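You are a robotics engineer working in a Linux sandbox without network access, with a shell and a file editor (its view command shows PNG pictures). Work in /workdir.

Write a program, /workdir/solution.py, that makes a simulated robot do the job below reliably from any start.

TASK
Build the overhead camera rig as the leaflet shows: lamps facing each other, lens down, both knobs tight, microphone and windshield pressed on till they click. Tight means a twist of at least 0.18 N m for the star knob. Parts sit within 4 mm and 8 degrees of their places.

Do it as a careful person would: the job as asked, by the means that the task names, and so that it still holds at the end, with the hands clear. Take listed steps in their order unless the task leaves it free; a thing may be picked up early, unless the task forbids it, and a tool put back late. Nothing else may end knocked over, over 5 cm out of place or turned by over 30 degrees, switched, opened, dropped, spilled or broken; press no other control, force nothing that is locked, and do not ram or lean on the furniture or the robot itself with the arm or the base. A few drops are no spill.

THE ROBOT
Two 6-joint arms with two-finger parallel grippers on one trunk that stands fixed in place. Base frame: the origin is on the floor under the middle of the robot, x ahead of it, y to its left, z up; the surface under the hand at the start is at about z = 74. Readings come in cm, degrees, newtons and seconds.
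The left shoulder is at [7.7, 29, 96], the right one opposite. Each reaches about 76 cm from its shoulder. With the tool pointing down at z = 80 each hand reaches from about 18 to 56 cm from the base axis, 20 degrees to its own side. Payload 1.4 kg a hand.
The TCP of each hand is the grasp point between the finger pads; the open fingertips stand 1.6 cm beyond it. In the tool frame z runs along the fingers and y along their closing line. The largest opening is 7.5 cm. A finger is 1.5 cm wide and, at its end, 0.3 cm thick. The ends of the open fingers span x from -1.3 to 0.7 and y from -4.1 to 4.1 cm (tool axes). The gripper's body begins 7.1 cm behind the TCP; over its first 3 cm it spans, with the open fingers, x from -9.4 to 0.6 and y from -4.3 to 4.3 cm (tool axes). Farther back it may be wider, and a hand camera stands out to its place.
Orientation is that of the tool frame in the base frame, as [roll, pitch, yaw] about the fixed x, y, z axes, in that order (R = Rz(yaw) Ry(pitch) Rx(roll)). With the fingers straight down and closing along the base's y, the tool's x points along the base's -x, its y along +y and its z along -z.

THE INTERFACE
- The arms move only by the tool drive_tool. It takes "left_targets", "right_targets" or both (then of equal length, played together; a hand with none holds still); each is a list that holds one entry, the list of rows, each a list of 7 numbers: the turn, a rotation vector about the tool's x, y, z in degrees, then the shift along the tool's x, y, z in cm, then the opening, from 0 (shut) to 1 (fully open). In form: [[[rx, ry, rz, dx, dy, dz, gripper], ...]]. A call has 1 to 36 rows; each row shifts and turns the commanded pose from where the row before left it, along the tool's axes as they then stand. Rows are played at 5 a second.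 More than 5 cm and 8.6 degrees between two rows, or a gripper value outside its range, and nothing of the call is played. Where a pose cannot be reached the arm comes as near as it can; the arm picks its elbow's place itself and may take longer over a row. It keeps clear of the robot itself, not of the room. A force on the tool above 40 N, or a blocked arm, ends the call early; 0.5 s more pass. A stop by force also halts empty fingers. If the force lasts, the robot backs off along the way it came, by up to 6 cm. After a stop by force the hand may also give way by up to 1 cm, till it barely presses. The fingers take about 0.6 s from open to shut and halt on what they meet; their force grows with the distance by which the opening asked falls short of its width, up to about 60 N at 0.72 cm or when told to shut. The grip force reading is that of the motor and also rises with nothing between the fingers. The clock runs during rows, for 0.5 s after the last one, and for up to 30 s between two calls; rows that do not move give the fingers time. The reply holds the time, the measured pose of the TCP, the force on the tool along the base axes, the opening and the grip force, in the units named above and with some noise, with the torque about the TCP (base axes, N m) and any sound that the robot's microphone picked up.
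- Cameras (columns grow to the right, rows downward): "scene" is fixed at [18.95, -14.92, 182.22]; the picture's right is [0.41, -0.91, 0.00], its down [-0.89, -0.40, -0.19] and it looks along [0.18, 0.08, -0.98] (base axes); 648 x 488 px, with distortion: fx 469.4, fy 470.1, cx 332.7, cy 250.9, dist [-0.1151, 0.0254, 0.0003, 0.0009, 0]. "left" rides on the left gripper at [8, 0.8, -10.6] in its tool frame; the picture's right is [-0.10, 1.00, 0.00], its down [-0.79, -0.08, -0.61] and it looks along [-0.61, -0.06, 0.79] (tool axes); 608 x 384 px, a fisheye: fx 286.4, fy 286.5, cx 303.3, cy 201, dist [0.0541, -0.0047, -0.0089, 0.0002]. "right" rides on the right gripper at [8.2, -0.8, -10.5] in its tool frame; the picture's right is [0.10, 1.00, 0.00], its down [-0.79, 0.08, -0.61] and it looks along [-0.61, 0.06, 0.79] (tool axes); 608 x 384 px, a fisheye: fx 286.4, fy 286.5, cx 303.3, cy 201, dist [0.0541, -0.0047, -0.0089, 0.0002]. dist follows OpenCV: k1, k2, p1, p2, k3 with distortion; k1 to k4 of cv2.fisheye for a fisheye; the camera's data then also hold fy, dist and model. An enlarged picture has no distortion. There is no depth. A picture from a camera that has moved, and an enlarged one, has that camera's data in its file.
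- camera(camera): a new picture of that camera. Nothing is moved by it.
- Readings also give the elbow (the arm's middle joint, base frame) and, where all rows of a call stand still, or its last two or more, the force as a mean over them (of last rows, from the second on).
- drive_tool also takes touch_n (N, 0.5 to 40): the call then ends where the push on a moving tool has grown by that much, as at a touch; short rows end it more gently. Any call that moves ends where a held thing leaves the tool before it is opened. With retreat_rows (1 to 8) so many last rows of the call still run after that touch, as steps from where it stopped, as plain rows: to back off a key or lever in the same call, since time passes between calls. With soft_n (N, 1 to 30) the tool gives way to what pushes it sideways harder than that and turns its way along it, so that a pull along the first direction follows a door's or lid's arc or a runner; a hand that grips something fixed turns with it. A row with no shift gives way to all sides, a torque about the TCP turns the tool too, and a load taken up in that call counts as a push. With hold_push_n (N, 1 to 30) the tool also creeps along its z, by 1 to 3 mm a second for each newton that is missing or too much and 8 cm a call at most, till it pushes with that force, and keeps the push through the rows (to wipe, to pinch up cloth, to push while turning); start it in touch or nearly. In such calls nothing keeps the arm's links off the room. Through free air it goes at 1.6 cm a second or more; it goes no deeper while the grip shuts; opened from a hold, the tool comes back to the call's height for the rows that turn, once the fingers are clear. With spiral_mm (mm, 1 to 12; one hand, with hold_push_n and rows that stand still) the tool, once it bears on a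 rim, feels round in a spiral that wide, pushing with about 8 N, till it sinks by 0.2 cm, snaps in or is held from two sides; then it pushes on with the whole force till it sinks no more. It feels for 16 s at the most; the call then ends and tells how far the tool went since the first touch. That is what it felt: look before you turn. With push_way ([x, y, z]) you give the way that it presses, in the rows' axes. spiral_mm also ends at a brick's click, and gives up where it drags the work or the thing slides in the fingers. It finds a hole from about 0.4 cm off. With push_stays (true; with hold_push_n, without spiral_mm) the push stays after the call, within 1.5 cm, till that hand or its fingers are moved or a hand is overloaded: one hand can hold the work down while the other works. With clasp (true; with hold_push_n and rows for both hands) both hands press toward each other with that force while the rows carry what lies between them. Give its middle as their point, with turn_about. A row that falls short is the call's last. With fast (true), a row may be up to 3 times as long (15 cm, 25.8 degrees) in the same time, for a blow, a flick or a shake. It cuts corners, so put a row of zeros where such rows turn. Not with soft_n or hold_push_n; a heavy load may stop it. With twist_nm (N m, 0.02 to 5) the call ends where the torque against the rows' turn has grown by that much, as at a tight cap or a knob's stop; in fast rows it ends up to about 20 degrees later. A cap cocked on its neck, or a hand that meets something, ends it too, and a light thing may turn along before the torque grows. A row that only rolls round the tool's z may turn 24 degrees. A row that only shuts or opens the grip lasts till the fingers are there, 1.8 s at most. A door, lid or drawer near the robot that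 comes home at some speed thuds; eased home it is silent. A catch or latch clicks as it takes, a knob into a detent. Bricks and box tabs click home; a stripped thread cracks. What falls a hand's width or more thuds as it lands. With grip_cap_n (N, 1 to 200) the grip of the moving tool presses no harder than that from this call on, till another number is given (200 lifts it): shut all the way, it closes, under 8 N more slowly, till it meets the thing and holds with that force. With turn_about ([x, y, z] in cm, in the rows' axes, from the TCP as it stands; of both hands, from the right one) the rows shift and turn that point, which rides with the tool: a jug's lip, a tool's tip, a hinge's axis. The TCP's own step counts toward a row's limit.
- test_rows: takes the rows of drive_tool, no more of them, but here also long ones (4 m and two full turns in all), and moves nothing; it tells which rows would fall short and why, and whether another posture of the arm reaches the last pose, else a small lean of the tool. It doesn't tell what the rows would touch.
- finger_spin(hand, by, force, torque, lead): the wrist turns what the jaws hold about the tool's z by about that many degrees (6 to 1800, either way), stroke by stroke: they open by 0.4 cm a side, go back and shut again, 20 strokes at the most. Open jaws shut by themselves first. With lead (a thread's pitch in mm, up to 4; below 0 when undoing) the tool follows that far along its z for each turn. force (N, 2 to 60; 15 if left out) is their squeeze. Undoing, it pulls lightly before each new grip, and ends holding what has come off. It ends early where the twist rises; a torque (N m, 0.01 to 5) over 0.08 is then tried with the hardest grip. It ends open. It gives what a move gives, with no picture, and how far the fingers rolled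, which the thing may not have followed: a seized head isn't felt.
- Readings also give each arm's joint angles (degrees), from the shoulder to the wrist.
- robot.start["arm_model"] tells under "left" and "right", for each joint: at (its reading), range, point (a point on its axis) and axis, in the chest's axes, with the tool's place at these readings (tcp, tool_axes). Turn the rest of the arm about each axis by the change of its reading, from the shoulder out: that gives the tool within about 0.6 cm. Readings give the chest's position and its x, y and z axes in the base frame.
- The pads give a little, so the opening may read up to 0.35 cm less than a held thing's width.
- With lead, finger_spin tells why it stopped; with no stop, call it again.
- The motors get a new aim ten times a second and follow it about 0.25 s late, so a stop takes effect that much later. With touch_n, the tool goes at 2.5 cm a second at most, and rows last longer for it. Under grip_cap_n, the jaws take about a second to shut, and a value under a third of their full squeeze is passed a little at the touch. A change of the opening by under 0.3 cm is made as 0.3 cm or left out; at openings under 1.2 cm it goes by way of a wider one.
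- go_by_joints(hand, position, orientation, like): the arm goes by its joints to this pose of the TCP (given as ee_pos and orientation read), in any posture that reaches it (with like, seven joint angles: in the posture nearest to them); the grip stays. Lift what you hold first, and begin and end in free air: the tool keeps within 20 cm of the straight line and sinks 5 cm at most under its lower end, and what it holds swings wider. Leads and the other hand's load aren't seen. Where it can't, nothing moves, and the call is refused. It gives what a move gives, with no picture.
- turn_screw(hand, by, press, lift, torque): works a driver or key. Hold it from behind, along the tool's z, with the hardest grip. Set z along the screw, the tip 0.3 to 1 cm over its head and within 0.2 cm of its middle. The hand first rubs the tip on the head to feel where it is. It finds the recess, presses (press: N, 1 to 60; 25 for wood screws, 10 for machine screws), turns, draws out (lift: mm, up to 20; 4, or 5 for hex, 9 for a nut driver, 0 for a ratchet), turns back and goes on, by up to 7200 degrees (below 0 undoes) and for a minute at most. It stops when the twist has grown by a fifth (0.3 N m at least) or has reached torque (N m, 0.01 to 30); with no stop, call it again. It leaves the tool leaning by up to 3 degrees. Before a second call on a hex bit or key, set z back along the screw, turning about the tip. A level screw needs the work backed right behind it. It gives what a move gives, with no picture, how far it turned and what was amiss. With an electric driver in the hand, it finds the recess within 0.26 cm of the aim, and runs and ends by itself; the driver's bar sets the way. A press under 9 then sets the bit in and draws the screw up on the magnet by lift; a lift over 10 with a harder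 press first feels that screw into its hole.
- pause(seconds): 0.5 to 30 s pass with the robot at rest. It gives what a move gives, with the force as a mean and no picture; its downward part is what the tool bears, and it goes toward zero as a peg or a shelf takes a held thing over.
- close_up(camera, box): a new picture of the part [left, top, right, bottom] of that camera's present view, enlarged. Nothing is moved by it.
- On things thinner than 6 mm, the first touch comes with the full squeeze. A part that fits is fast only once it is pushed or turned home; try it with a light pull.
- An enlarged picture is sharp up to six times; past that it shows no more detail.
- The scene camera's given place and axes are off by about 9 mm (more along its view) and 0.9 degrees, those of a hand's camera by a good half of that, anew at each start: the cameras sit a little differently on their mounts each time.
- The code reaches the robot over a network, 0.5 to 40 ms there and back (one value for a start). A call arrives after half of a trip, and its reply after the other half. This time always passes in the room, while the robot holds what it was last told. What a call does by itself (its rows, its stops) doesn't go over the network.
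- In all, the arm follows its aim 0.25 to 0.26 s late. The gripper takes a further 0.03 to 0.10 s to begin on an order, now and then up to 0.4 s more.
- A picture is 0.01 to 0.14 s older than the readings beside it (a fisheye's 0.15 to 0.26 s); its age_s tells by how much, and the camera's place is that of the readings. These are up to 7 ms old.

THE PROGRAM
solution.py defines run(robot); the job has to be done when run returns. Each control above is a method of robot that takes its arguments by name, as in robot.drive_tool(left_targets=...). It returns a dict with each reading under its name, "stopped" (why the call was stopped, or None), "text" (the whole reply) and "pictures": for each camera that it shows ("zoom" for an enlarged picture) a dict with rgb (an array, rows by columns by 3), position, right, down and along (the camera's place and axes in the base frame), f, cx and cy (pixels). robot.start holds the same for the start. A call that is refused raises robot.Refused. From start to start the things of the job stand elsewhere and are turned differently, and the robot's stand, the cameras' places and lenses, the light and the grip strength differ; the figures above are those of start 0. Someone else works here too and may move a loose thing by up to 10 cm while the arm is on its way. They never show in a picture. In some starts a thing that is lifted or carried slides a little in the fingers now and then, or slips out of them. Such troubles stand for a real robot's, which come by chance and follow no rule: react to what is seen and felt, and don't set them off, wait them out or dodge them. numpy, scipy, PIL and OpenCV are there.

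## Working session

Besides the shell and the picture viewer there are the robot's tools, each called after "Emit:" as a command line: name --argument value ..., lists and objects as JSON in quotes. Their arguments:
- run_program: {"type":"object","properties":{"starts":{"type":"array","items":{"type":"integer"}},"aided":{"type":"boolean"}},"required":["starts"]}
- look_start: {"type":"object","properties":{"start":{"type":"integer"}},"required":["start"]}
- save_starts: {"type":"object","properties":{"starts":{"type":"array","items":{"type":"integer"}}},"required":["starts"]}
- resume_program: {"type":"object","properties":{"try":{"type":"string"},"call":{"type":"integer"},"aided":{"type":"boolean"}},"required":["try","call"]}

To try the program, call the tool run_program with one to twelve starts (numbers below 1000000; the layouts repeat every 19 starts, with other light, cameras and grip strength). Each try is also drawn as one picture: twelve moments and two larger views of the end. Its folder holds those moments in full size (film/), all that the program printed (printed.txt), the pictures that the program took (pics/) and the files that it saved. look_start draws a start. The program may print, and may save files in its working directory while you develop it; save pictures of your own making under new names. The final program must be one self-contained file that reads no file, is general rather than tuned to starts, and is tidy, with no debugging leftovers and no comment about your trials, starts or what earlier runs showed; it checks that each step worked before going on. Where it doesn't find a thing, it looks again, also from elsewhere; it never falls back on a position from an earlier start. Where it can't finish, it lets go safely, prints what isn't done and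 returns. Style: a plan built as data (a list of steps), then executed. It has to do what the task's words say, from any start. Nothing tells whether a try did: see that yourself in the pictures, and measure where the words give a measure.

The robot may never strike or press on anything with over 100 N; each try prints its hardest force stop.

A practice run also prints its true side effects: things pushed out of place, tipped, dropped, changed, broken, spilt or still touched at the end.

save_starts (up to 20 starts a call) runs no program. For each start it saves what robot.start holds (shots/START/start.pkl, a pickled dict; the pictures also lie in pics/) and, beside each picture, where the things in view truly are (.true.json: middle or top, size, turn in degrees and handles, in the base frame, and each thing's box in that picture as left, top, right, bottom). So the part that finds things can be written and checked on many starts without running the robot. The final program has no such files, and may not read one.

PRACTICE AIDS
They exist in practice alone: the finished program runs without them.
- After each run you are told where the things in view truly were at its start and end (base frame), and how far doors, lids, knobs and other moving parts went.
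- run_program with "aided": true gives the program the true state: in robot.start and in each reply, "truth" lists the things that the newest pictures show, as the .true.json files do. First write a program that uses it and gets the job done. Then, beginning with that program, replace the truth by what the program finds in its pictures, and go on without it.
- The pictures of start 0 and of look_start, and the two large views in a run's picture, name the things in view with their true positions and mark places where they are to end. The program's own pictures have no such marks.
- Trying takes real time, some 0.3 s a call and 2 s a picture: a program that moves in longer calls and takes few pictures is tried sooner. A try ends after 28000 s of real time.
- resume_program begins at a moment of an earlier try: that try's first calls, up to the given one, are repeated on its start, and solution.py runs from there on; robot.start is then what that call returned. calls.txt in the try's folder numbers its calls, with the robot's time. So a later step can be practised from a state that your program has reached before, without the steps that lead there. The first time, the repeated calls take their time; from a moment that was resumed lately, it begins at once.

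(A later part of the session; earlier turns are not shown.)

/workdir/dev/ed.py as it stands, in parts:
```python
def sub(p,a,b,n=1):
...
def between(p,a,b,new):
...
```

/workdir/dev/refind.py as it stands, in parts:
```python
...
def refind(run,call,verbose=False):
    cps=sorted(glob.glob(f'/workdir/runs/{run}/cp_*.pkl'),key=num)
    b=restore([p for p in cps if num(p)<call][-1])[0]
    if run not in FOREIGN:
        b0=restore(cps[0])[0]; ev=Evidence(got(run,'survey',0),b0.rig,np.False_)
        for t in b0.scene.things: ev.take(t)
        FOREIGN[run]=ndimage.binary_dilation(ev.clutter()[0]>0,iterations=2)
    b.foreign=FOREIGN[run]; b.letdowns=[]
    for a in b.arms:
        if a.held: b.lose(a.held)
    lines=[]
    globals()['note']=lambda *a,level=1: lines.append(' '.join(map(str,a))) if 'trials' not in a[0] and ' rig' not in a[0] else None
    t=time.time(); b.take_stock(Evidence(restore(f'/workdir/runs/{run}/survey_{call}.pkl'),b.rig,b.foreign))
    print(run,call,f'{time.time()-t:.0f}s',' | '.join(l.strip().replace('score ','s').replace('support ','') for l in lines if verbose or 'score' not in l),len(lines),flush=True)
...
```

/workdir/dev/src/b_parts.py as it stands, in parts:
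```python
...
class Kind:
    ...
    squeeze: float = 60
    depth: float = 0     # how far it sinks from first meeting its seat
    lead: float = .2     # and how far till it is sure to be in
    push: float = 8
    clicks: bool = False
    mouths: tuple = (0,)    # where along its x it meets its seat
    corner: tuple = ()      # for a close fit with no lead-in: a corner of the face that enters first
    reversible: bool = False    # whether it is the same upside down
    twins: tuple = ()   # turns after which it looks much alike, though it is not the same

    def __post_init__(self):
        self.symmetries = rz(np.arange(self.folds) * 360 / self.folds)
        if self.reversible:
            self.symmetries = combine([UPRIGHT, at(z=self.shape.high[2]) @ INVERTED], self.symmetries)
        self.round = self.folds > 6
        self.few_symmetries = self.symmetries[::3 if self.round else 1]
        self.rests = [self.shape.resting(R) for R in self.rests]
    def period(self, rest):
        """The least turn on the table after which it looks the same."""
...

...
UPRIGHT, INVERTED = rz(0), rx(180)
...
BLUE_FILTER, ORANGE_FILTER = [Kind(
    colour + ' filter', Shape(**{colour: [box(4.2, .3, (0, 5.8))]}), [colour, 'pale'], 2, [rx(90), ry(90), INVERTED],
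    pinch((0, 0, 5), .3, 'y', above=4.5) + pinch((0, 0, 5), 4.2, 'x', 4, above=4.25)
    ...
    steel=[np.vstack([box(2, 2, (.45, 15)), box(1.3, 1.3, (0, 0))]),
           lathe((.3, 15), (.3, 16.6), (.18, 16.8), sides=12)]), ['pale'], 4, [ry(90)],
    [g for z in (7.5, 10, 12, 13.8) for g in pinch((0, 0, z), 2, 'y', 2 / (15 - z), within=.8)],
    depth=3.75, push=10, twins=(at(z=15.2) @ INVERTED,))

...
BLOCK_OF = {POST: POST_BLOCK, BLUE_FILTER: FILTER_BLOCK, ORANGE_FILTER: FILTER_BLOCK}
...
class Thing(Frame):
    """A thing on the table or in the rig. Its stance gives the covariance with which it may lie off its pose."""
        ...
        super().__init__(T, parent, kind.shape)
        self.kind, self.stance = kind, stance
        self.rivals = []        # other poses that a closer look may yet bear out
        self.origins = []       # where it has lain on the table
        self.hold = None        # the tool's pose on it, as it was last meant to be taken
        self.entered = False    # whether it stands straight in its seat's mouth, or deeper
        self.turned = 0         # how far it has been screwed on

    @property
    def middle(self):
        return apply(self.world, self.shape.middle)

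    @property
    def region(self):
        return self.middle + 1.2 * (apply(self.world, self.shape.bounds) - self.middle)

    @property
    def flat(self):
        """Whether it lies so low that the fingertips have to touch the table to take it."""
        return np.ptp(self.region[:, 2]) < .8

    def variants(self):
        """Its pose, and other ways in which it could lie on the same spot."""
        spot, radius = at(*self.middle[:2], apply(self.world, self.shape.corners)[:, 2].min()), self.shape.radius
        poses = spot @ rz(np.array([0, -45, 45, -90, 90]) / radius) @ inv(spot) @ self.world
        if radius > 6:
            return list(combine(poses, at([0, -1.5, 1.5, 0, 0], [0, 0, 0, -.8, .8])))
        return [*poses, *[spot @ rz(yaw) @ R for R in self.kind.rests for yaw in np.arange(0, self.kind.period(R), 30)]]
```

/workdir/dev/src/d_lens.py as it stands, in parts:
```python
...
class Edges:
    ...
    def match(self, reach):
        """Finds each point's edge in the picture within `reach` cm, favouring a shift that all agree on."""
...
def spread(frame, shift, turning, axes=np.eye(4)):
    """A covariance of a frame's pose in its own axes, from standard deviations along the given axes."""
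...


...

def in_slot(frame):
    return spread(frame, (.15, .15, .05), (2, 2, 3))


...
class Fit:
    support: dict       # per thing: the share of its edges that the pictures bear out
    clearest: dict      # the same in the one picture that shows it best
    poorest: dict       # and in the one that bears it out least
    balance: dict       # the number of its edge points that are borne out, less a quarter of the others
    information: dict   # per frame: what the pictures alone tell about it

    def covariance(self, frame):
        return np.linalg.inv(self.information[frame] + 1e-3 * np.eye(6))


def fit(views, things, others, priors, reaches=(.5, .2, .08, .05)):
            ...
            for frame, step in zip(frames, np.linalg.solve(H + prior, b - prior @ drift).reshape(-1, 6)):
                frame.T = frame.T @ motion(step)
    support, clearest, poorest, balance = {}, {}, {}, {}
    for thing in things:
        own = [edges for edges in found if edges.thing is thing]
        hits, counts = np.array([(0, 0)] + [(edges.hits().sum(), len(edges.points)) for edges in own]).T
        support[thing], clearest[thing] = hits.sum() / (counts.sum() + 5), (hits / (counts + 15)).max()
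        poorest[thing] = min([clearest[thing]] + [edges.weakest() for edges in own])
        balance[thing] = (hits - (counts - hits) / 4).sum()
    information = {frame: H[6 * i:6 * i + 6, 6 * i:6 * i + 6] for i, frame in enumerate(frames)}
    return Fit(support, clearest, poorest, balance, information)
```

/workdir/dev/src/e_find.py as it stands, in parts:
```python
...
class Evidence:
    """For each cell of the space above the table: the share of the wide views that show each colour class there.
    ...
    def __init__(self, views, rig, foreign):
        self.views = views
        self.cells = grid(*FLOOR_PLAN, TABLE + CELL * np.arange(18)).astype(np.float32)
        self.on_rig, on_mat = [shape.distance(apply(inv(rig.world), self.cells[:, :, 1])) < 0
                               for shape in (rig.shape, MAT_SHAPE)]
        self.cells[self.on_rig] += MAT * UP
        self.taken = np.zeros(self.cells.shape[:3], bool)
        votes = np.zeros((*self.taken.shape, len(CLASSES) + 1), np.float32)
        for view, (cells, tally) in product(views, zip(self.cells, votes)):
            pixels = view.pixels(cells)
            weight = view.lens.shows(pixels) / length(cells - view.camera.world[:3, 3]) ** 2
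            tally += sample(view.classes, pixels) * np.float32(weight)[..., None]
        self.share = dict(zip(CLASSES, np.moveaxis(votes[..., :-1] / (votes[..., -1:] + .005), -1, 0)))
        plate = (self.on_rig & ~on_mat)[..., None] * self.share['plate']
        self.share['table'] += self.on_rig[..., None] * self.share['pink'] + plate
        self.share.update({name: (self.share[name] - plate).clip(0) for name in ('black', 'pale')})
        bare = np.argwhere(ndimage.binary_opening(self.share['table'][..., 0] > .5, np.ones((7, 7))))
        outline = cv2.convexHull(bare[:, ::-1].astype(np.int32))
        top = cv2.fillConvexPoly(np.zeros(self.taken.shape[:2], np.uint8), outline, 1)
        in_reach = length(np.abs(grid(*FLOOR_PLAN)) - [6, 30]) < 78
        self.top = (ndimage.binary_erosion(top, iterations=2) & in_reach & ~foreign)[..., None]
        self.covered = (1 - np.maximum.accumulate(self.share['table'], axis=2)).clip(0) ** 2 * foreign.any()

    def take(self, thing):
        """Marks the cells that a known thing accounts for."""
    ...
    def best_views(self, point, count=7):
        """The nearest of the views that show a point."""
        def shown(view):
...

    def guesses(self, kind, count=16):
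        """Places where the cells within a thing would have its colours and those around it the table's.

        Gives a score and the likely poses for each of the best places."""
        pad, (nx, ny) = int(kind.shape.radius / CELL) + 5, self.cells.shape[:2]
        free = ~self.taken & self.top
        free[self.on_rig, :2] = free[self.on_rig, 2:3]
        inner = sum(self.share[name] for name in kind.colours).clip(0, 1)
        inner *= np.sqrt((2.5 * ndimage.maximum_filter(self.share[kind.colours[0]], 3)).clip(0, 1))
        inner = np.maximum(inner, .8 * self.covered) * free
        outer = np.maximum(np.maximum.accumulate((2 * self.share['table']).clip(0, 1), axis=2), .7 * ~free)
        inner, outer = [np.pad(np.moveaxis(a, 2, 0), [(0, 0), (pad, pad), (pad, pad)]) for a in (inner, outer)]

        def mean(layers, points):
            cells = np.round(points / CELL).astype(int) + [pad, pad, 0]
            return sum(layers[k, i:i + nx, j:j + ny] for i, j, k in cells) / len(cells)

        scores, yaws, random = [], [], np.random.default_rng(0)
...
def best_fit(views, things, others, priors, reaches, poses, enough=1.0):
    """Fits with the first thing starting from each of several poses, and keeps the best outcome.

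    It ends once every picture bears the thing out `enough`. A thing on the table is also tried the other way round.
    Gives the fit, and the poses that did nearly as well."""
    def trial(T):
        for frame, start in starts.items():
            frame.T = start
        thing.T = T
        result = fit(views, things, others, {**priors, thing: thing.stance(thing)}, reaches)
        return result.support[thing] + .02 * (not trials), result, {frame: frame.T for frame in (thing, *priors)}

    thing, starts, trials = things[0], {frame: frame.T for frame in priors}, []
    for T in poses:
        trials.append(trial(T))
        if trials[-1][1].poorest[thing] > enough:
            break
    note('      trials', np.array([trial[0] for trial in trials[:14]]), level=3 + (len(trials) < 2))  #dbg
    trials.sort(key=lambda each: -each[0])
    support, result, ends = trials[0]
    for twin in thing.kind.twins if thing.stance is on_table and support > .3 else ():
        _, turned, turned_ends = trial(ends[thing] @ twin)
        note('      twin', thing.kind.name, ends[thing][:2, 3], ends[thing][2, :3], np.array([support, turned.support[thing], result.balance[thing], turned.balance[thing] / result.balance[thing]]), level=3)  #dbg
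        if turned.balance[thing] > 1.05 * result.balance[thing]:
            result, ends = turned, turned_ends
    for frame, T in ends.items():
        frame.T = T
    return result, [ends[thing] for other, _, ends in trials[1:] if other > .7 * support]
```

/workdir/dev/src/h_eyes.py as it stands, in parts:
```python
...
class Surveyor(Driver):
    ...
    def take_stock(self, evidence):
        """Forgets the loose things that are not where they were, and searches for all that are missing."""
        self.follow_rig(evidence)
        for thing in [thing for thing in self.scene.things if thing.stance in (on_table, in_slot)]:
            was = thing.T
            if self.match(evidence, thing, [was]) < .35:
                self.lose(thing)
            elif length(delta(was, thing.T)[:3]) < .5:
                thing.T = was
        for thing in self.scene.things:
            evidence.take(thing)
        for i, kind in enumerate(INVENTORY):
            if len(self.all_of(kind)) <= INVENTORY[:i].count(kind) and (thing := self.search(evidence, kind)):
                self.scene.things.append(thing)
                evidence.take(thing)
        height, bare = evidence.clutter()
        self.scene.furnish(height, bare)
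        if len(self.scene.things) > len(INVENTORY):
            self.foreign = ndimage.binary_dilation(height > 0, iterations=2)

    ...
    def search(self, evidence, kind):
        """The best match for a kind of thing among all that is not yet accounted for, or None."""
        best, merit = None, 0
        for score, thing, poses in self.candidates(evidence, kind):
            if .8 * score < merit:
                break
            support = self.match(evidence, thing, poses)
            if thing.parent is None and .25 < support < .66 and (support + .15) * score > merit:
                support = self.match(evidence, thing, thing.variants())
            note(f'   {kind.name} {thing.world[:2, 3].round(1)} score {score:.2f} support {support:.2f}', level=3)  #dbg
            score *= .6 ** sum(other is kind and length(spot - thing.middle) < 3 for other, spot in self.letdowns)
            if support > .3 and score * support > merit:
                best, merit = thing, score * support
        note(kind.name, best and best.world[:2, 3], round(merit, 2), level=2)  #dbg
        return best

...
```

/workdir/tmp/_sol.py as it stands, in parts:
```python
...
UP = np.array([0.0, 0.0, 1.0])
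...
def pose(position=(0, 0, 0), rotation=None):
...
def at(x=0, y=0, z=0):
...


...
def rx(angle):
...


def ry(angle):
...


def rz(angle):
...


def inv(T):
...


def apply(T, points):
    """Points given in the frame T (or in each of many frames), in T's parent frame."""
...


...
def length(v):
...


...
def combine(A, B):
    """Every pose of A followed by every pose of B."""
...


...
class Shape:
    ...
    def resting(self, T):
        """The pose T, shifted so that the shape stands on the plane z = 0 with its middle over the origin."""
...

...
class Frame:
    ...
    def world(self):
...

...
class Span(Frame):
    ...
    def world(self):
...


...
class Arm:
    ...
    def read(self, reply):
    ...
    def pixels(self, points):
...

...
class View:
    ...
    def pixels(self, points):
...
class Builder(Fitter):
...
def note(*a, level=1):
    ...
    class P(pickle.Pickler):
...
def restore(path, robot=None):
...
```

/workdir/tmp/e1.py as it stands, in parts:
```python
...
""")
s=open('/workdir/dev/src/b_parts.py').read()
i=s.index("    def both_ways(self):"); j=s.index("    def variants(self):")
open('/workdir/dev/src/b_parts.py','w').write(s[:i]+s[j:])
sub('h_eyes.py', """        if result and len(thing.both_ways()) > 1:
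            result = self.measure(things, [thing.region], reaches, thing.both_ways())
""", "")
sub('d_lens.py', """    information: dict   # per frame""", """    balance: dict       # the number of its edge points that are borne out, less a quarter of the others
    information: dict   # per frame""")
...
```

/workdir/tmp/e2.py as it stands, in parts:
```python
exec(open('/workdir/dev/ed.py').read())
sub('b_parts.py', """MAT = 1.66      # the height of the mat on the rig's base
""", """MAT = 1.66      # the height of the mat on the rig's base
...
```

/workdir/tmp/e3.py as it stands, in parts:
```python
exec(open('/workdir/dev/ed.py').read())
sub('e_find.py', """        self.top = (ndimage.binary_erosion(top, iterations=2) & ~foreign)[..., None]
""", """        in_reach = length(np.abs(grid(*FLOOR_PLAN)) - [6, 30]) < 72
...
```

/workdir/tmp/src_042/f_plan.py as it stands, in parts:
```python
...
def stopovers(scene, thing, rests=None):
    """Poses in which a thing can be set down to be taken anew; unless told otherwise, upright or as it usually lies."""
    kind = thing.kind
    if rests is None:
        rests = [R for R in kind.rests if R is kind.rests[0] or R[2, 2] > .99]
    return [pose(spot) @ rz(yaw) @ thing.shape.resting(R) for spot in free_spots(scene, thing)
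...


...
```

View /workdir/tmp/sn.png

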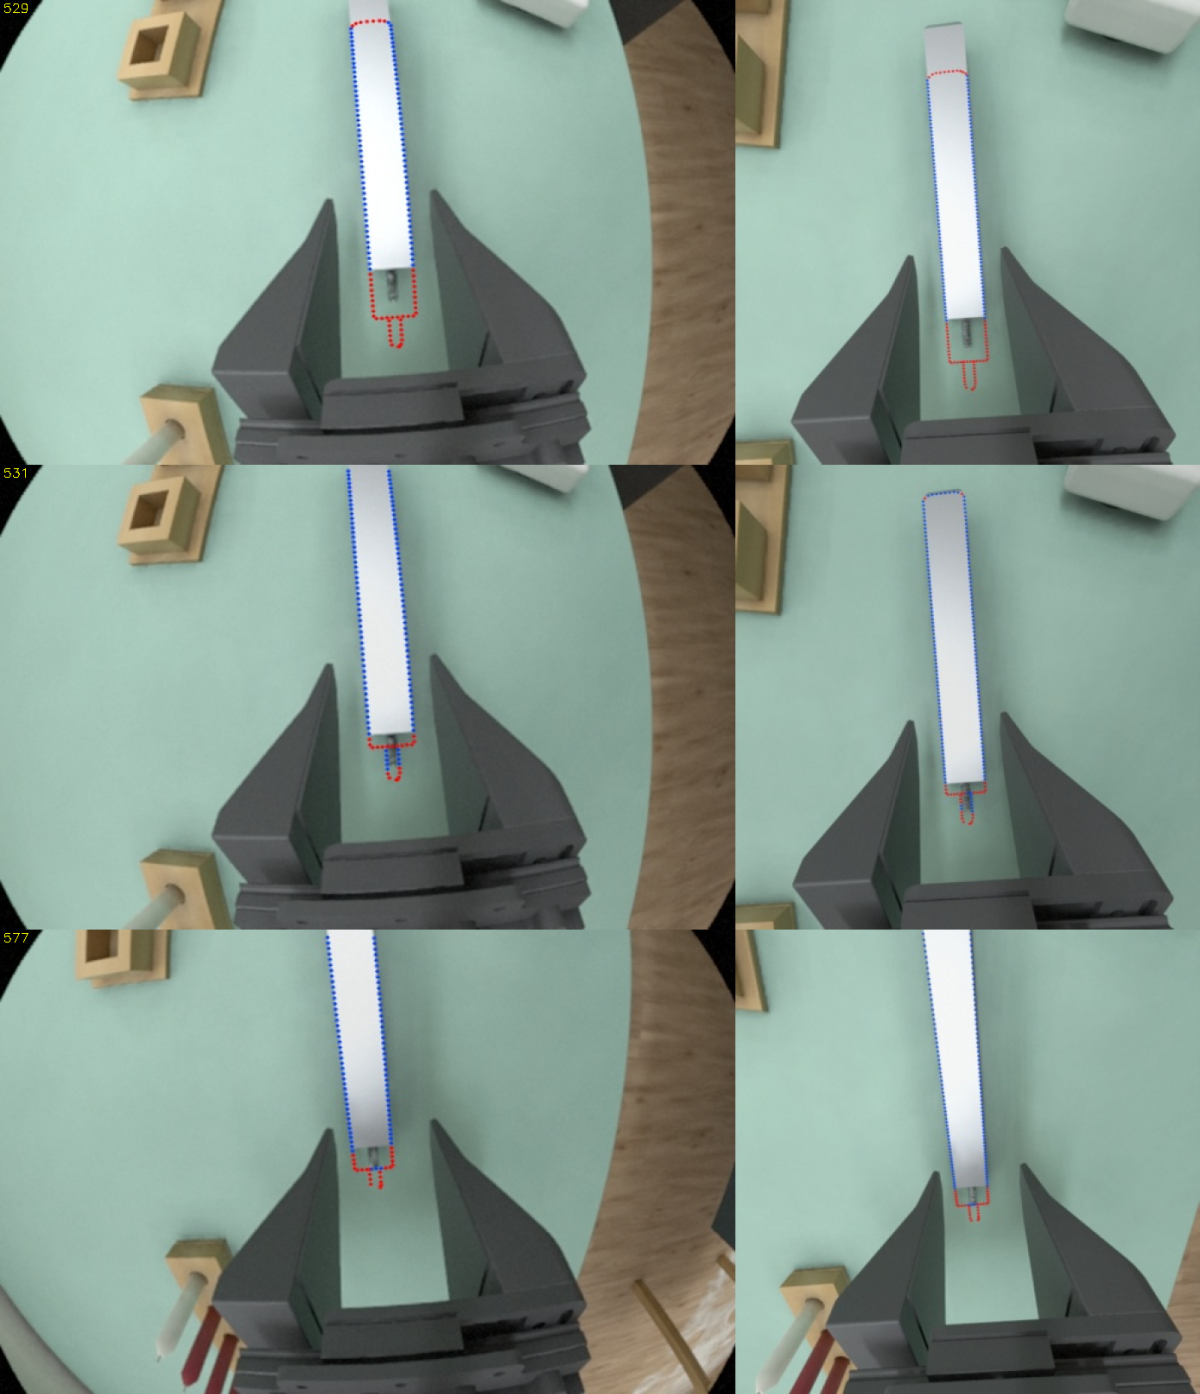

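```bash
cd /workdir && cat > tmp/e4.py <<'EOF'
exec(open('/workdir/dev/ed.py').read())
sub('d_lens.py', "(hits - (counts - hits) / 4).sum()", "(hits - .6 * (counts - hits)).sum()")
sub('d_lens.py', "less a quarter of the others", "less a part of the others")
sub('d_lens.py', """def in_slot(frame):""", '''def propped(frame):
    """A thing that has fallen may lean on something."""
    return spread(frame, .6, 12)


def in_slot(frame):''')
sub('b_parts.py', "twins: tuple = ()   # turns after which", "twins: tuple = ()   # moves after which")
sub('b_parts.py', "    depth=3.75, push=10, twins=(at(z=15.2) @ INVERTED,))", "    depth=3.75, push=10, twins=combine([UPRIGHT, at(z=15) @ INVERTED], at(z=np.linspace(-2.4, 2.4, 5))))")
sub('b_parts.py', "['pale'], 4, [ry(90)],", "['pale'], 4, [ry(90), UPRIGHT],")
sub('b_parts.py', "[rx(90), ry(90), INVERTED],", "[rx(90), ry(90), UPRIGHT],")
sub('f_plan.py', "        rests = [R for R in kind.rests if R is kind.rests[0] or R[2, 2] > .99]", "        rests = [R for R in kind.rests if R is kind.rests[0] or (R[2, 2] > .99 and kind not in BLOCK_OF)]")
s=open('/workdir/dev/src/b_parts.py').read()
i=s.index("    def variants(self):")
open('/workdir/dev/src/b_parts.py','w').write(s[:i]+'''    @property
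    def spot(self):
        return at(*self.middle[:2], apply(self.world, self.shape.corners)[:, 2].min())

    def variants(self):
        """Its pose, and other ways in which it could lie on the same spot."""
        spot, shape = self.spot, self.shape
        poses = spot @ rz(np.array([0, -45, 45, -90, 90]) / shape.radius) @ inv(spot) @ self.world
        if shape.radius > 6:
            along = self.world[:3, (shape.high - shape.low).argmax()] * [1, 1, 0]
            shifts = np.outer([0, -1.5, 1.5, 0, 0], along) + np.outer([0, 0, 0, -.8, .8], np.cross(UP, along))
            return list(combine(pose(shifts), poses))
        return [*poses, *[spot @ rz(yaw) @ R for R in self.kind.rests for yaw in np.arange(0, self.kind.period(R), 30)]]

    def leanings(self):
        """Ways in which it could lie on the same spot with one side propped up."""
        tilts = [rz(way) @ rx(angle) @ rz(-way) for angle in (15, 40) for way in range(0, 360, 45)]
        return [self.spot @ self.shape.resting(tilt @ rz(flip) @ self.world) for flip in (0, 180) for tilt in tilts]
''')
between('e_find.py', "    for twin in thing.kind.twins if", "    for frame, T in ends.items():", '''    if thing.parent is None and support > .3:
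        twins = [trials[0]] + [trial(ends[thing] @ twin) for twin in thing.kind.twins]
        if twins[1:]: note('      twin', thing.kind.name, ends[thing][:2, 3], ends[thing][2, :3], np.array([support, twins[1][0], result.balance[thing], *[t[1].balance[thing] / result.balance[thing] for t in twins[1:]]]), level=3)  #dbg
        _, result, ends = max(twins, key=lambda each: each[1].balance[thing] * (1 + .03 * (each[2] is ends)))
''')
sub('h_eyes.py', "if thing.stance in (on_table, in_slot)]", "if thing.stance in (on_table, propped, in_slot)]")
sub('h_eyes.py', """                support = self.match(evidence, thing, thing.variants())
""", """                support = self.match(evidence, thing, thing.variants())
            if thing.parent is None and .25 < support < .72 and .7 * score > merit and self.foreign.any():
                leaning = Thing(kind, thing.T, None, propped)
                if (better := self.match(evidence, leaning, thing.leanings()) - .08) > max(support, .45):
                    thing, support = leaning, better
                note(f'      lean {better + .08:.2f}', leaning.middle, leaning.T[2, :3], level=3)  #dbg
""")
EOF
cat dev/ed.py; python tmp/e4.py; tail -22 dev/src/e_find.py | cut -c1-130; for r in 301 304 313 316 317 311; do echo $r $(grep -E "DROP " runs/043_start$r/log.txt | sed -E 's/^\[([0-9]+) [0-9]+s\] DROP/\1/; s/\[.*//' | tr '\n' ' ') "| surveys" $(ls runs/043_start$r/survey_*.pkl | sed -E 's/.*_([0-9]+).pkl/\1/' | sort -n | tr '\n' ' '); done
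```

```text
def sub(p,a,b,n=1):
    p='/workdir/dev/src/'+p; s=open(p).read(); assert s.count(a)>=1,(p,a); open(p,'w').write(s.replace(a,b) if n==0 else s.replace(a,b,n))
def between(p,a,b,new):
    p='/workdir/dev/src/'+p; s=open(p).read(); i=s.index(a); j=s.index(b,i) if b else len(s); open(p,'w').write(s[:i]+new+s[j:])
    def trial(T):
        for frame, start in starts.items():
            frame.T = start
        thing.T = T
        result = fit(views, things, others, {**priors, thing: thing.stance(thing)}, reaches)
        return result.support[thing] + .02 * (not trials), result, {frame: frame.T for frame in (thing, *priors)}

    thing, starts, trials = things[0], {frame: frame.T for frame in priors}, []
    for T in poses:
        trials.append(trial(T))
        if trials[-1][1].poorest[thing] > enough:
            break
    note('      trials', np.array([trial[0] for trial in trials[:14]]), level=3 + (len(trials) < 2))  #dbg
    trials.sort(key=lambda each: -each[0])
    support, result, ends = trials[0]
    if thing.parent is None and support > .3:
        twins = [trials[0]] + [trial(ends[thing] @ twin) for twin in thing.kind.twins]
        if twins[1:]: note('      twin', thing.kind.name, ends[thing][:2, 3], ends[thing][2, :3], np.array([support, twins[1][0], 
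        _, result, ends = max(twins, key=lambda each: each[1].balance[thing] * (1 + .03 * (each[2] is ends)))
    for frame, T in ends.items():
        frame.T = T
    return result, [ends[thing] for other, _, ends in trials[1:] if other > .7 * support]
301 213 lamp 610 post | surveys 60 257 342 406 654 698 789 827 865 903 941 985 1029 1067
304 71 microphone 228 lamp | surveys 59 112 269 307 349 389 429 473
313 109 windshield 302 lamp 500 blue filter | surveys 59 150 343 401 554 757 810 905 949 991 1029 1073 1118 1154
316 73 microphone 184 windshield 336 lamp 634 orange filter | surveys 59 116 228 379 450 681 727 840 900 962 1020
317 151 lamp 544 blue filter 765 post 1120 star knob | surveys 60 194 238 307 420 475 589 646 830 1166 1210 1257 1301 1353 1402 1452
311 128 windshield 226 lamp 415 blue filter 728 star knob 1078 cradle | surveys 59 171 269 461 775 1125
```

```bash
cd /workdir && export OMP_NUM_THREADS=1; sed -i "s/if 'trials' not in a\[0\] and/if 'trials' not in a[0] and 'twin' not in a[0] and/" dev/refind.py
(python dev/refind.py 043_start305:114 043_start302:112 043_start304:269 043_start303:363 043_start301:257 043_start301:654 043_start301:789 > tmp/r1.txt 2>&1 &
python dev/refind.py 043_start313:343 043_start316:379 043_start317:194 042_start304:233 043_start314:489 043_start317:1166 043_start311:775 > tmp/r2.txt 2>&1; wait); cat tmp/r1.txt tmp/r2.txt | sed -E 's/ +/ /g; s/\[ /[/g; s/ \]/]/g; s/([ \[s-])0\./\1./g' | cut -c1-800
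```

```text
043_start305 114 9s lean .77 [45.1 -18.61 78.41] [-.68 -.48 .56] | microphone [42.6 -18.9] s.75 .69 | microphone [42.63 -18.93] .52 3
043_start302 112 9s lean .84 [35.12 1.11 75.69] [-.97 .23 .08] | microphone [33.8 3.8] s.77 .76 | microphone [33.8 3.79] .58 3
043_start304 269 23s lean .76 [51.9 -9.67 76.1] [.41 .91 -.01] | lamp [53.8 -13.2] s.83 .68 | lamp [53.75 -13.21] .56 3
043_start303 363 32s lean .65 [38.96 6.41 75.97] [-.3 -.95 -.03] | lamp [38.3 10.4] s.84 .57 | lamp [40.2 -1.3] s.65 .47 | lamp [38.6 14.] s.62 .29 | lamp [53.7 -30.2] s.61 .29 | lamp [38.31 10.36] .47 6
043_start301 257 7s lamp [51.8 17.] s.87 .78 | lamp [51.8 17.02] .68 2
043_start301 654 28s post [58.4 22.3] s1.00 .12 | post [65.7 .9] s.76 .24 | post [47.7 -59.3] s.76 .03 | post [51.6 -60.7] s.76 .05 | post [53.1 -59.1] s.76 .04 | post [65.4 5.] s.74 .21 | post [37.9 -60.7] s.73 .04 | post [40.6 -60.4] s.72 .05 | lean .43 [64.28 -5.22 81.8] [.41 .49 -.77] | post [65.1 -5.7] s.72 .36 | post [34.4 -59.9] s.71 .04 | lean .45 [66.21 -1.82 81.63] [.25 -.57 -.79] | post [65.2 -1.7] s.71 .33 | post [44.2 -59.3] s.71 .03 | post [31.9 -61.5] s.69 .05 | post [28.7 -61.8] s.67 .05 | post [65.4 7.8] s.66 .25 | lean .43 [64.17 -9.34 81.57] [.06 .58 -.81] | post [65.3 -8.8] s.65 .37 | post [30. -11.1] s.62 .18 | post [65.14 -5.74] .26 21
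043_start301 789 32s post [57.6 22.4] s1.00 .16 | post [58.2 29.] s1.00 .13 | lean .46 [65.21 5.42 85.46] [.24 -.16 -.96] | post [65.7 5.3] s.83 .39 | lean .46 [66.56 .96 82.87] [-.23 -.05 .97] | post [66.1 .8] s.80 .34 | post [44.2 -58.9] s.80 .05 | post [48.4 -60.9] s.78 .07 | post [34.8 -61.] s.77 .03 | post [38.2 -59.3] s.76 .05 | post [41.3 -58.5] s.75 .04 | post [66.1 -2.3] s.75 .25 | post [31.1 -61.7] s.74 .03 | post [28.1 -61.6] s.72 .05 | lean .39 [65.39 -6.76 83.03] [-.06 .21 .98] | post [65.4 -6.7] s.72 .26 | post [49.7 -59.3] s.71 .08 | lean .41 [65.18 -10.04 83.21] [.1 .65 .75] | post [66. -9.5] s.68 .36 | post [29.8 -10.7] s.62 .19 | post [63.5 3.] s.60 .25 | post [55.1 -59.6] s.60 .07 | post [65.72 5.32] .33 23
043_start313 343 6s lamp [33.5 46.5] s.91 .79 | lamp [33.47 46.5] .72 2
043_start316 379 6s lamp [29.9 2.9] s.91 .75 | lamp [29.87 2.94] .68 2
043_start317 194 109s lean .49 [35.81 -20.86 75.65] [.15 -.99 .01] | lamp [39.8 -20.6] s.79 .42 | lean .54 [32.66 -20.69 77.04] [-.83 .54 .14] | lamp [28.7 -20.2] s.65 .46 | lean .39 [51.88 -29.35 76.65] [1. .01 -.03] | lamp [52.2 -24.9] s.59 .34 | lean .33 [32.84 -19.48 76.34] [.52 -.85 -.06] | lamp [29.8 -16.7] s.58 .28 | lean .39 [52.58 -29.68 76.94] [.73 -.43 .53] | lamp [52.2 -25.6] s.56 .33 | lean .35 [39.62 -21.56 77.08] [.96 .26 .12] | lamp [35.1 -22.4] s.55 .29 | lean .49 [57.97 40.6 75.14] [-.05 -.99 -.13] | lamp [61.5 41.] s.54 .31 | lamp [41.4 -17.2] s.51 .23 | lean .33 [34.07 -24.06 76.59] [.27 -.91 .32] | lamp [34.6 -28.1] s.51 .31 | lean .28 [42.45 -21.4 78.49] [-.82 .54 .18] | lamp [46.5 -21.] s.50 .26 | lean .39 [57.92 40.68 75.21] [.04 -.99 -.12] | lamp [61.6 40.9] s.49 .
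042_start304 233 25s lean .81 [50.7 -15.47 76.33] [.03 .98 .2] | lamp [54.6 -15.8] s.75 .73 | lamp [54.61 -15.78] .55 3
043_start314 489 23s post [49.4 16.9] s1.00 .15 | post [50.9 23.5] s1.00 .08 | post [26. -66.] s.79 .03 | post [30.6 -66.2] s.76 .03 | post [58.8 .5] s.76 .21 | post [34.7 -67.] s.72 .04 | post [59.1 -3.2] s.72 .25 | lean .40 [58.94 -6.6 84.01] [-.26 -.54 -.8] | post [59.9 -5.6] s.70 .36 | post [43.3 17.8] s.69 .17 | post [37.1 -65.7] s.69 .04 | post [41.1 -66.8] s.69 .04 | post [36.4 18.9] s.68 .20 | post [40.8 18.3] s.67 .14 | post [53.5 -65.1] s.66 .05 | lean .38 [59.17 -9.51 83.88] [.33 -.61 .72] | post [59.8 -9.7] s.66 .31 | post [58. 3.5] s.64 .24 | post [43.2 -65.1] s.62 .06 | post [27.2 -24.9] s.62 .21 | post [59.94 -5.59] .25 21
043_start317 1166 29s lean .41 [47.1 3.7 76.27] [.25 -.12 -.96] | star knob [47. 3.6] s.69 .34 | lean .65 [40.88 3.26 77.19] [-.01 1. -.07] | star knob [41.5 3.9] s.66 .57 | lean .58 [38.51 -18.42 74.84] [.33 .72 .61] | star knob [37.8 -18.4] s.60 .50 | lean .61 [52.1 -13.62 76.6] [-.7 -.71 -.04] | star knob [52.7 -14.3] s.58 .53 | lean .52 [47.56 -16.45 75.29] [.13 -.45 .88] | star knob [46.7 -16.4] s.58 .32 | star knob [43.9 1.2] s.55 .20 | star knob [51.2 4.8] s.55 .81 | star knob [51.2 4.79] .44 13
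043_start311 775 17s lean .59 [65.24 -17.95 74.85] [-.45 .13 .88] | star knob [65.1 -18.] s.72 .58 | lean .71 [36.14 .09 76.75] [-.36 -.68 -.64] | star knob [36.1 .8] s.67 .63 | star knob [48.3 -18.5] s.60 .47 | star knob [71.6 13.6] s.57 .24 | star knob [42.9 -20.2] s.56 .32 | star knob [42.3 -1.2] s.55 .32 | star knob [36.13 .78] .42 9
```

```bash
cd /workdir && cat > tmp/e5.py <<'EOF'
exec(open('/workdir/dev/ed.py').read())
sub('e_find.py', """        self.covered = (1 - np.maximum.accumulate(self.share['table'], axis=2)).clip(0) ** 2 * foreign.any()
""", """        self.covered = (1 - np.maximum.accumulate(self.share['table'], axis=2)).clip(0)
        self.any_colour = .8 * foreign.any()
""")
sub('e_find.py', "inner = np.maximum(inner, .8 * self.covered) * free", "inner = np.maximum(inner * np.minimum(4 * self.covered, 1), self.any_colour * self.covered ** 2) * free")
sub('h_eyes.py', "thing.leanings()) - .08) > max(support, .45):", "thing.leanings()) - .45 / kind.shape.radius) > max(support, .45):")
sub('h_eyes.py', "{better + .08:.2f}", "{better:.2f}")
EOF
python tmp/e5.py; export OMP_NUM_THREADS=1
(python dev/refind.py 043_start301:654 043_start301:789 043_start314:489 042_start1016:607 041_start1014:134 042_start305:461 > tmp/r1.txt 2>&1 &
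python dev/refind.py  043_start311:775 043_start317:830 042_start311:203 043_start317:1166 > tmp/r2.txt 2>&1; wait); cat tmp/r1.txt tmp/r2.txt | sed -E 's/ +/ /g; s/\[ /[/g; s/ \]/]/g; s/([ \[s-])0\./\1./g' | cut -c1-500; dev/br 043_start311 770 790 "star" | tail -8; dev/br 043_start317 150 330 "lamp" | head -40
```

```text
043_start301 654 27s post [58.4 22.3] s1.00 .12 | lean .35 [65.44 -6.72 84.85] [-.32 .03 -.95] | post [65.5 -6.7] s.59 .38 | post [81.3 13.5] s.58 .19 | post [78.4 13.6] s.56 .20 | post [30.5 -10.4] s.54 .21 | lean .28 [74.36 13.42 80.53] [.69 -.12 .71] | post [75. 13.3] s.49 .25 | post [30.5 -.7] s.49 .20 | post [80.9 15.7] s.48 .11 | post [28.9 -4.] s.47 .19 | post [51.8 -61.4] s.46 .06 | post [30.7 -13.2] s.45 .19 | post [54.7 -61.2] s.44 .07 | lean .34 [57.12 27.45 83.38] [.2 .09 .97] | post
043_start301 789 31s post [57.6 22.4] s1.00 .16 | post [58.2 29.] s1.00 .13 | post [30.5 -10.2] s.56 .20 | post [79.5 13.3] s.55 .22 | post [30.4 -.2] s.53 .23 | lean .31 [64.61 -6.94 81.02] [-.13 .6 .79] | post [65.3 -6.7] s.53 .28 | post [30.6 -13.7] s.50 .17 | lean .41 [66.44 -13.93 81.18] [.47 -.39 -.79] | post [64.9 -13.2] s.50 .36 | post [29. -3.9] s.47 .16 | post [30.3 2.8] s.47 .20 | post [77.2 13.4] s.46 .18 | post [31. -17.] s.44 .14 | lean .39 [63.06 -8.5 81.14] [-.47 .39 .79] | post 
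043_start314 489 12s post [49.4 16.9] s1.00 .15 | post [50.9 23.5] s1.00 .08 | post [43.3 17.8] s.69 .17 | post [36.2 18.9] s.68 .19 | post [40.8 18.3] s.67 .14 | post [27.2 -25.] s.60 .22 | lean .32 [63.19 -14.72 79.48] [.64 -.01 .77] | post [62.3 -15.3] s.60 .36 | post [26.9 -17.4] s.55 .17 | post [27.5 -12.7] s.54 .17 | post [46.6 17.7] s.52 .18 | post [33.5 19.1] s.48 .24 | post [27.6 -27.8] s.48 .14 | post [27.4 -10.2] s.47 .19 | post [82.2 -42.1] s.47 .11 | post [82.3 16.7] s.47 .07 | post
042_start1016 607 8s post block [47.6 30.2] s.66 .74 | post block [47.63 30.23] .49 | post [47.4 26.8] s1.00 .19 | post [48.2 33.4] s1.00 .37 | post [43.6 -58.1] s.73 .05 | post [40.7 -58.1] s.68 .05 | post [47.4 -57.8] s.66 .04 | post [27.3 19.4] s.59 .19 | post [81.9 21.1] s.58 .15 | post [27. 12.2] s.58 .17 | post [28. 7.8] s.51 .18 | post [78.8 21.4] s.48 .12 | post [81.5 -25.7] s.48 .13 | post [37.3 -58.] s.47 .04 | post [27.8 5.3] s.47 .18 | post [27.9 23.7] s.46 .17 | post [48.23 33.41] .
041_start1014 134 12s lean .60 [40.83 -11.03 76.8] [-.76 .64 -.12] | microphone [43.4 -12.5] s.81 .69 | microphone [84. -30.8] s.76 .17 | microphone [63.3 -12.4] s.75 .24 | microphone [74.7 -29.5] s.70 .20 | microphone [64.3 -13.1] s.70 .21 | microphone [43.4 -12.54] .56 7
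042_start305 461 7s orange filter [53.4 -34.9] s1.00 .13 | orange filter [54.2 -28.5] s1.00 .18 | orange filter [33.8 -47.7] s.88 .80 | orange filter [33.76 -47.67] .7 4
043_start311 775 17s lean .35 [65.24 -17.95 74.85] [-.45 .13 .88] | star knob [65.1 -18.] s.72 .58 | lean .47 [36.14 .09 76.75] [-.36 -.68 -.64] | star knob [36.1 .8] s.66 .47 | star knob [71.6 13.6] s.57 .24 | star knob [42.9 -20.2] s.56 .32 | star knob [42.3 -1.2] s.55 .30 | star knob [48.2 -18.6] s.53 .44 | star knob [65.11 -17.96] .42 9
043_start317 830 10s post block [50.2 20.6] s.73 .81 | post block [50.2 20.63] .59 | post [51.8 17.6] s1.00 .13 | post [48.7 23.6] s1.00 .85 | post [48.67 23.58] .85 | post [51.7 17.6] s1.00 .13 | lean .86 [54.8 -48.21 75.04] [-1. .02 -.01] | post [54.5 -56.6] s.79 .86 | post [54.47 -56.6] .68 9
042_start311 203 12s lean .71 [40.64 -11.13 76.94] [.15 -.99 -.06] | lamp [42.9 -14.4] s.82 .71 | lamp [42.91 -14.42] .58 3
043_start317 1166 22s lean .17 [47.1 3.7 76.27] [.25 -.12 -.96] | star knob [47. 3.6] s.69 .34 | lean .41 [40.88 3.26 77.19] [-.01 1. -.07] | star knob [41.6 3.8] s.65 .50 | lean .30 [38.16 -18.8 75.02] [-.04 -.87 .5] | star knob [36.6 -19.9] s.58 .30 | lean .21 [46.93 -16.49 76.34] [.33 .83 .44] | star knob [46.6 -16.] s.57 .32 | star knob [43.9 1.2] s.55 .20 | star knob [51.2 4.8] s.55 .81 | star knob [51.2 4.79] .44 11
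775 star knob [65.1 -18.] score .72 support .58
775 star knob [35.3 -1.5] score .67 support .37
775 star knob [65.11 -17.96] .42
778 measure star knob [.3 .86] .29 moved [.4 -.01 1.81 174.72 -43.22 -.02]
780 measure star knob [.63 .83] .63 moved [1.1 .36 1.65 73.89 -61.45 -61.51]
780 leg right 41.7 width 3.0 lean 46.2 45.0 hold [. .46 2.01] via [40. -38.45 74.45]
784 measure star knob [.72 .86] .72 moved [.05 -.01 -.17 .03 .34 .1]
789 shut 3.2 for 3.0
151 DROP lamp [45.36 -20.13 86.08]
153 MISHAP the arm was stopped: DROPPED
194 lamp [39.8 -20.6] score .79 support .42
194 lamp [28.9 -20.6] score .65 support .38
194 lamp [39.78 -20.62] .33
197 measure lamp [.35 .85] .31 moved [-.28 .01 -.14 -. 2.34 .14]
199 measure lamp [.48 .88] .42 moved [.97 -.25 6.75 120.93 -118.87 2.49]
199 MISHAP the lamp is no longer where it was
238 lamp [40.7 -22.3] score .80 support .40
238 lamp [28.9 -20.7] score .65 support .39
238 lamp [55.93 39.62] .39
241 measure lamp [.84 .29] .76 moved [-.05 -.01 -. -.13 -.01 -.35]
241 leg left 6.51 width 5.0 lean 19.93 20.0 hold [-. -.35 5.58] via [38. 18. 74.]
248 measure lamp [.85 .] .85 moved [-.03 .07 -. -.16 .03 .51]
252 shut 4.94 for 5.0
254 MISHAP there is no free way for the arm
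257 MISHAP the lamp cannot be put there as it is held
263 measure lamp [.92 .73] .83 moved [.04 -.02 .1 -.83 -.06 .43]
307 lamp [40. -21.3] score .79 support .40
307 lamp [29.2 -21.] score .64 support .36
307 lamp [28.92 -21.9] .24
310 measure lamp [.85 .] .65 moved [.02 .16 -. -.06 -.1 -.5]
310 leg left 6.08 width 5.0 lean .12 .0 hold [-. -.1 5.6] via [40. 38. 74.]
314 measure lamp [.92 .] .88 moved [.03 -.1 -. -.04 -.04 .27]
317 shut 4.92 for 5.0
321 measure lamp [.91 .] .9 moved [.04 .13 .14 .22 -.1 -.06]
328 measure lamp [.86 .] .63 moved [-.05 .06 -. .08 .09 .02]
328 leg left 3.05 width 5.0 lean 39.92 40.0 hold [-. .5 5.51] via None
```

```bash
cd /workdir && export OMP_NUM_THREADS=1 && cat > dev/peek.py <<'EOF'
"""python dev/peek.py RUN:CALL:x:y:z:size ... -> tmp/peek.png"""
exec(open('/workdir/dev/refind.py').read().split("if __name__")[0])
rows=[]
for a in sys.argv[1:]:
    run,call,x,y,z,size=a.split(':'); P=np.array([x,y,z],float); size=float(size)
    cps=sorted(glob.glob(f'/workdir/runs/{run}/cp_*.pkl'),key=num); b0=restore(cps[0])[0]
    ev=Evidence(restore(f'/workdir/runs/{run}/survey_{call}.pkl'),b0.rig,np.False_)
    ims=[]
    for v in ev.best_views(P,5):
        c=v.pixels(P[None])[0]; h=size*286/length(v.camera.world[:3,3]-P)
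        ims.append(cv2.resize(cv2.getRectSubPix((255*(v.rgb/255.)**.7).astype(np.uint8),(int(2*h),int(2*h)),tuple(map(float,c))),(200,200),interpolation=cv2.INTER_CUBIC))
    i,j=((P[:2]-[15,-72])/.5).astype(int); n=int(size*2)
    for k in (2,8):
        m=np.dstack([ev.covered[...,k],ev.share['pale'][...,k],ev.share['black'][...,k]])
        m=np.pad(m,[(n,n),(n,n),(0,0)])[i:i+2*n,j:j+2*n][::-1,::-1]
        ims.append(cv2.resize((m*255).astype(np.uint8),(200,200),interpolation=0))
    rows.append(np.hstack(ims))
cv2.imwrite('/workdir/tmp/peek.png',np.vstack(rows)[...,::-1])
EOF
python dev/peek.py 043_start314:489:38:18:75:12 043_start301:654:58:16:80:12 043_start317:194:38:-21:76:9 042_start1016:607:47:30:78:13
```

```text
(no output)
```

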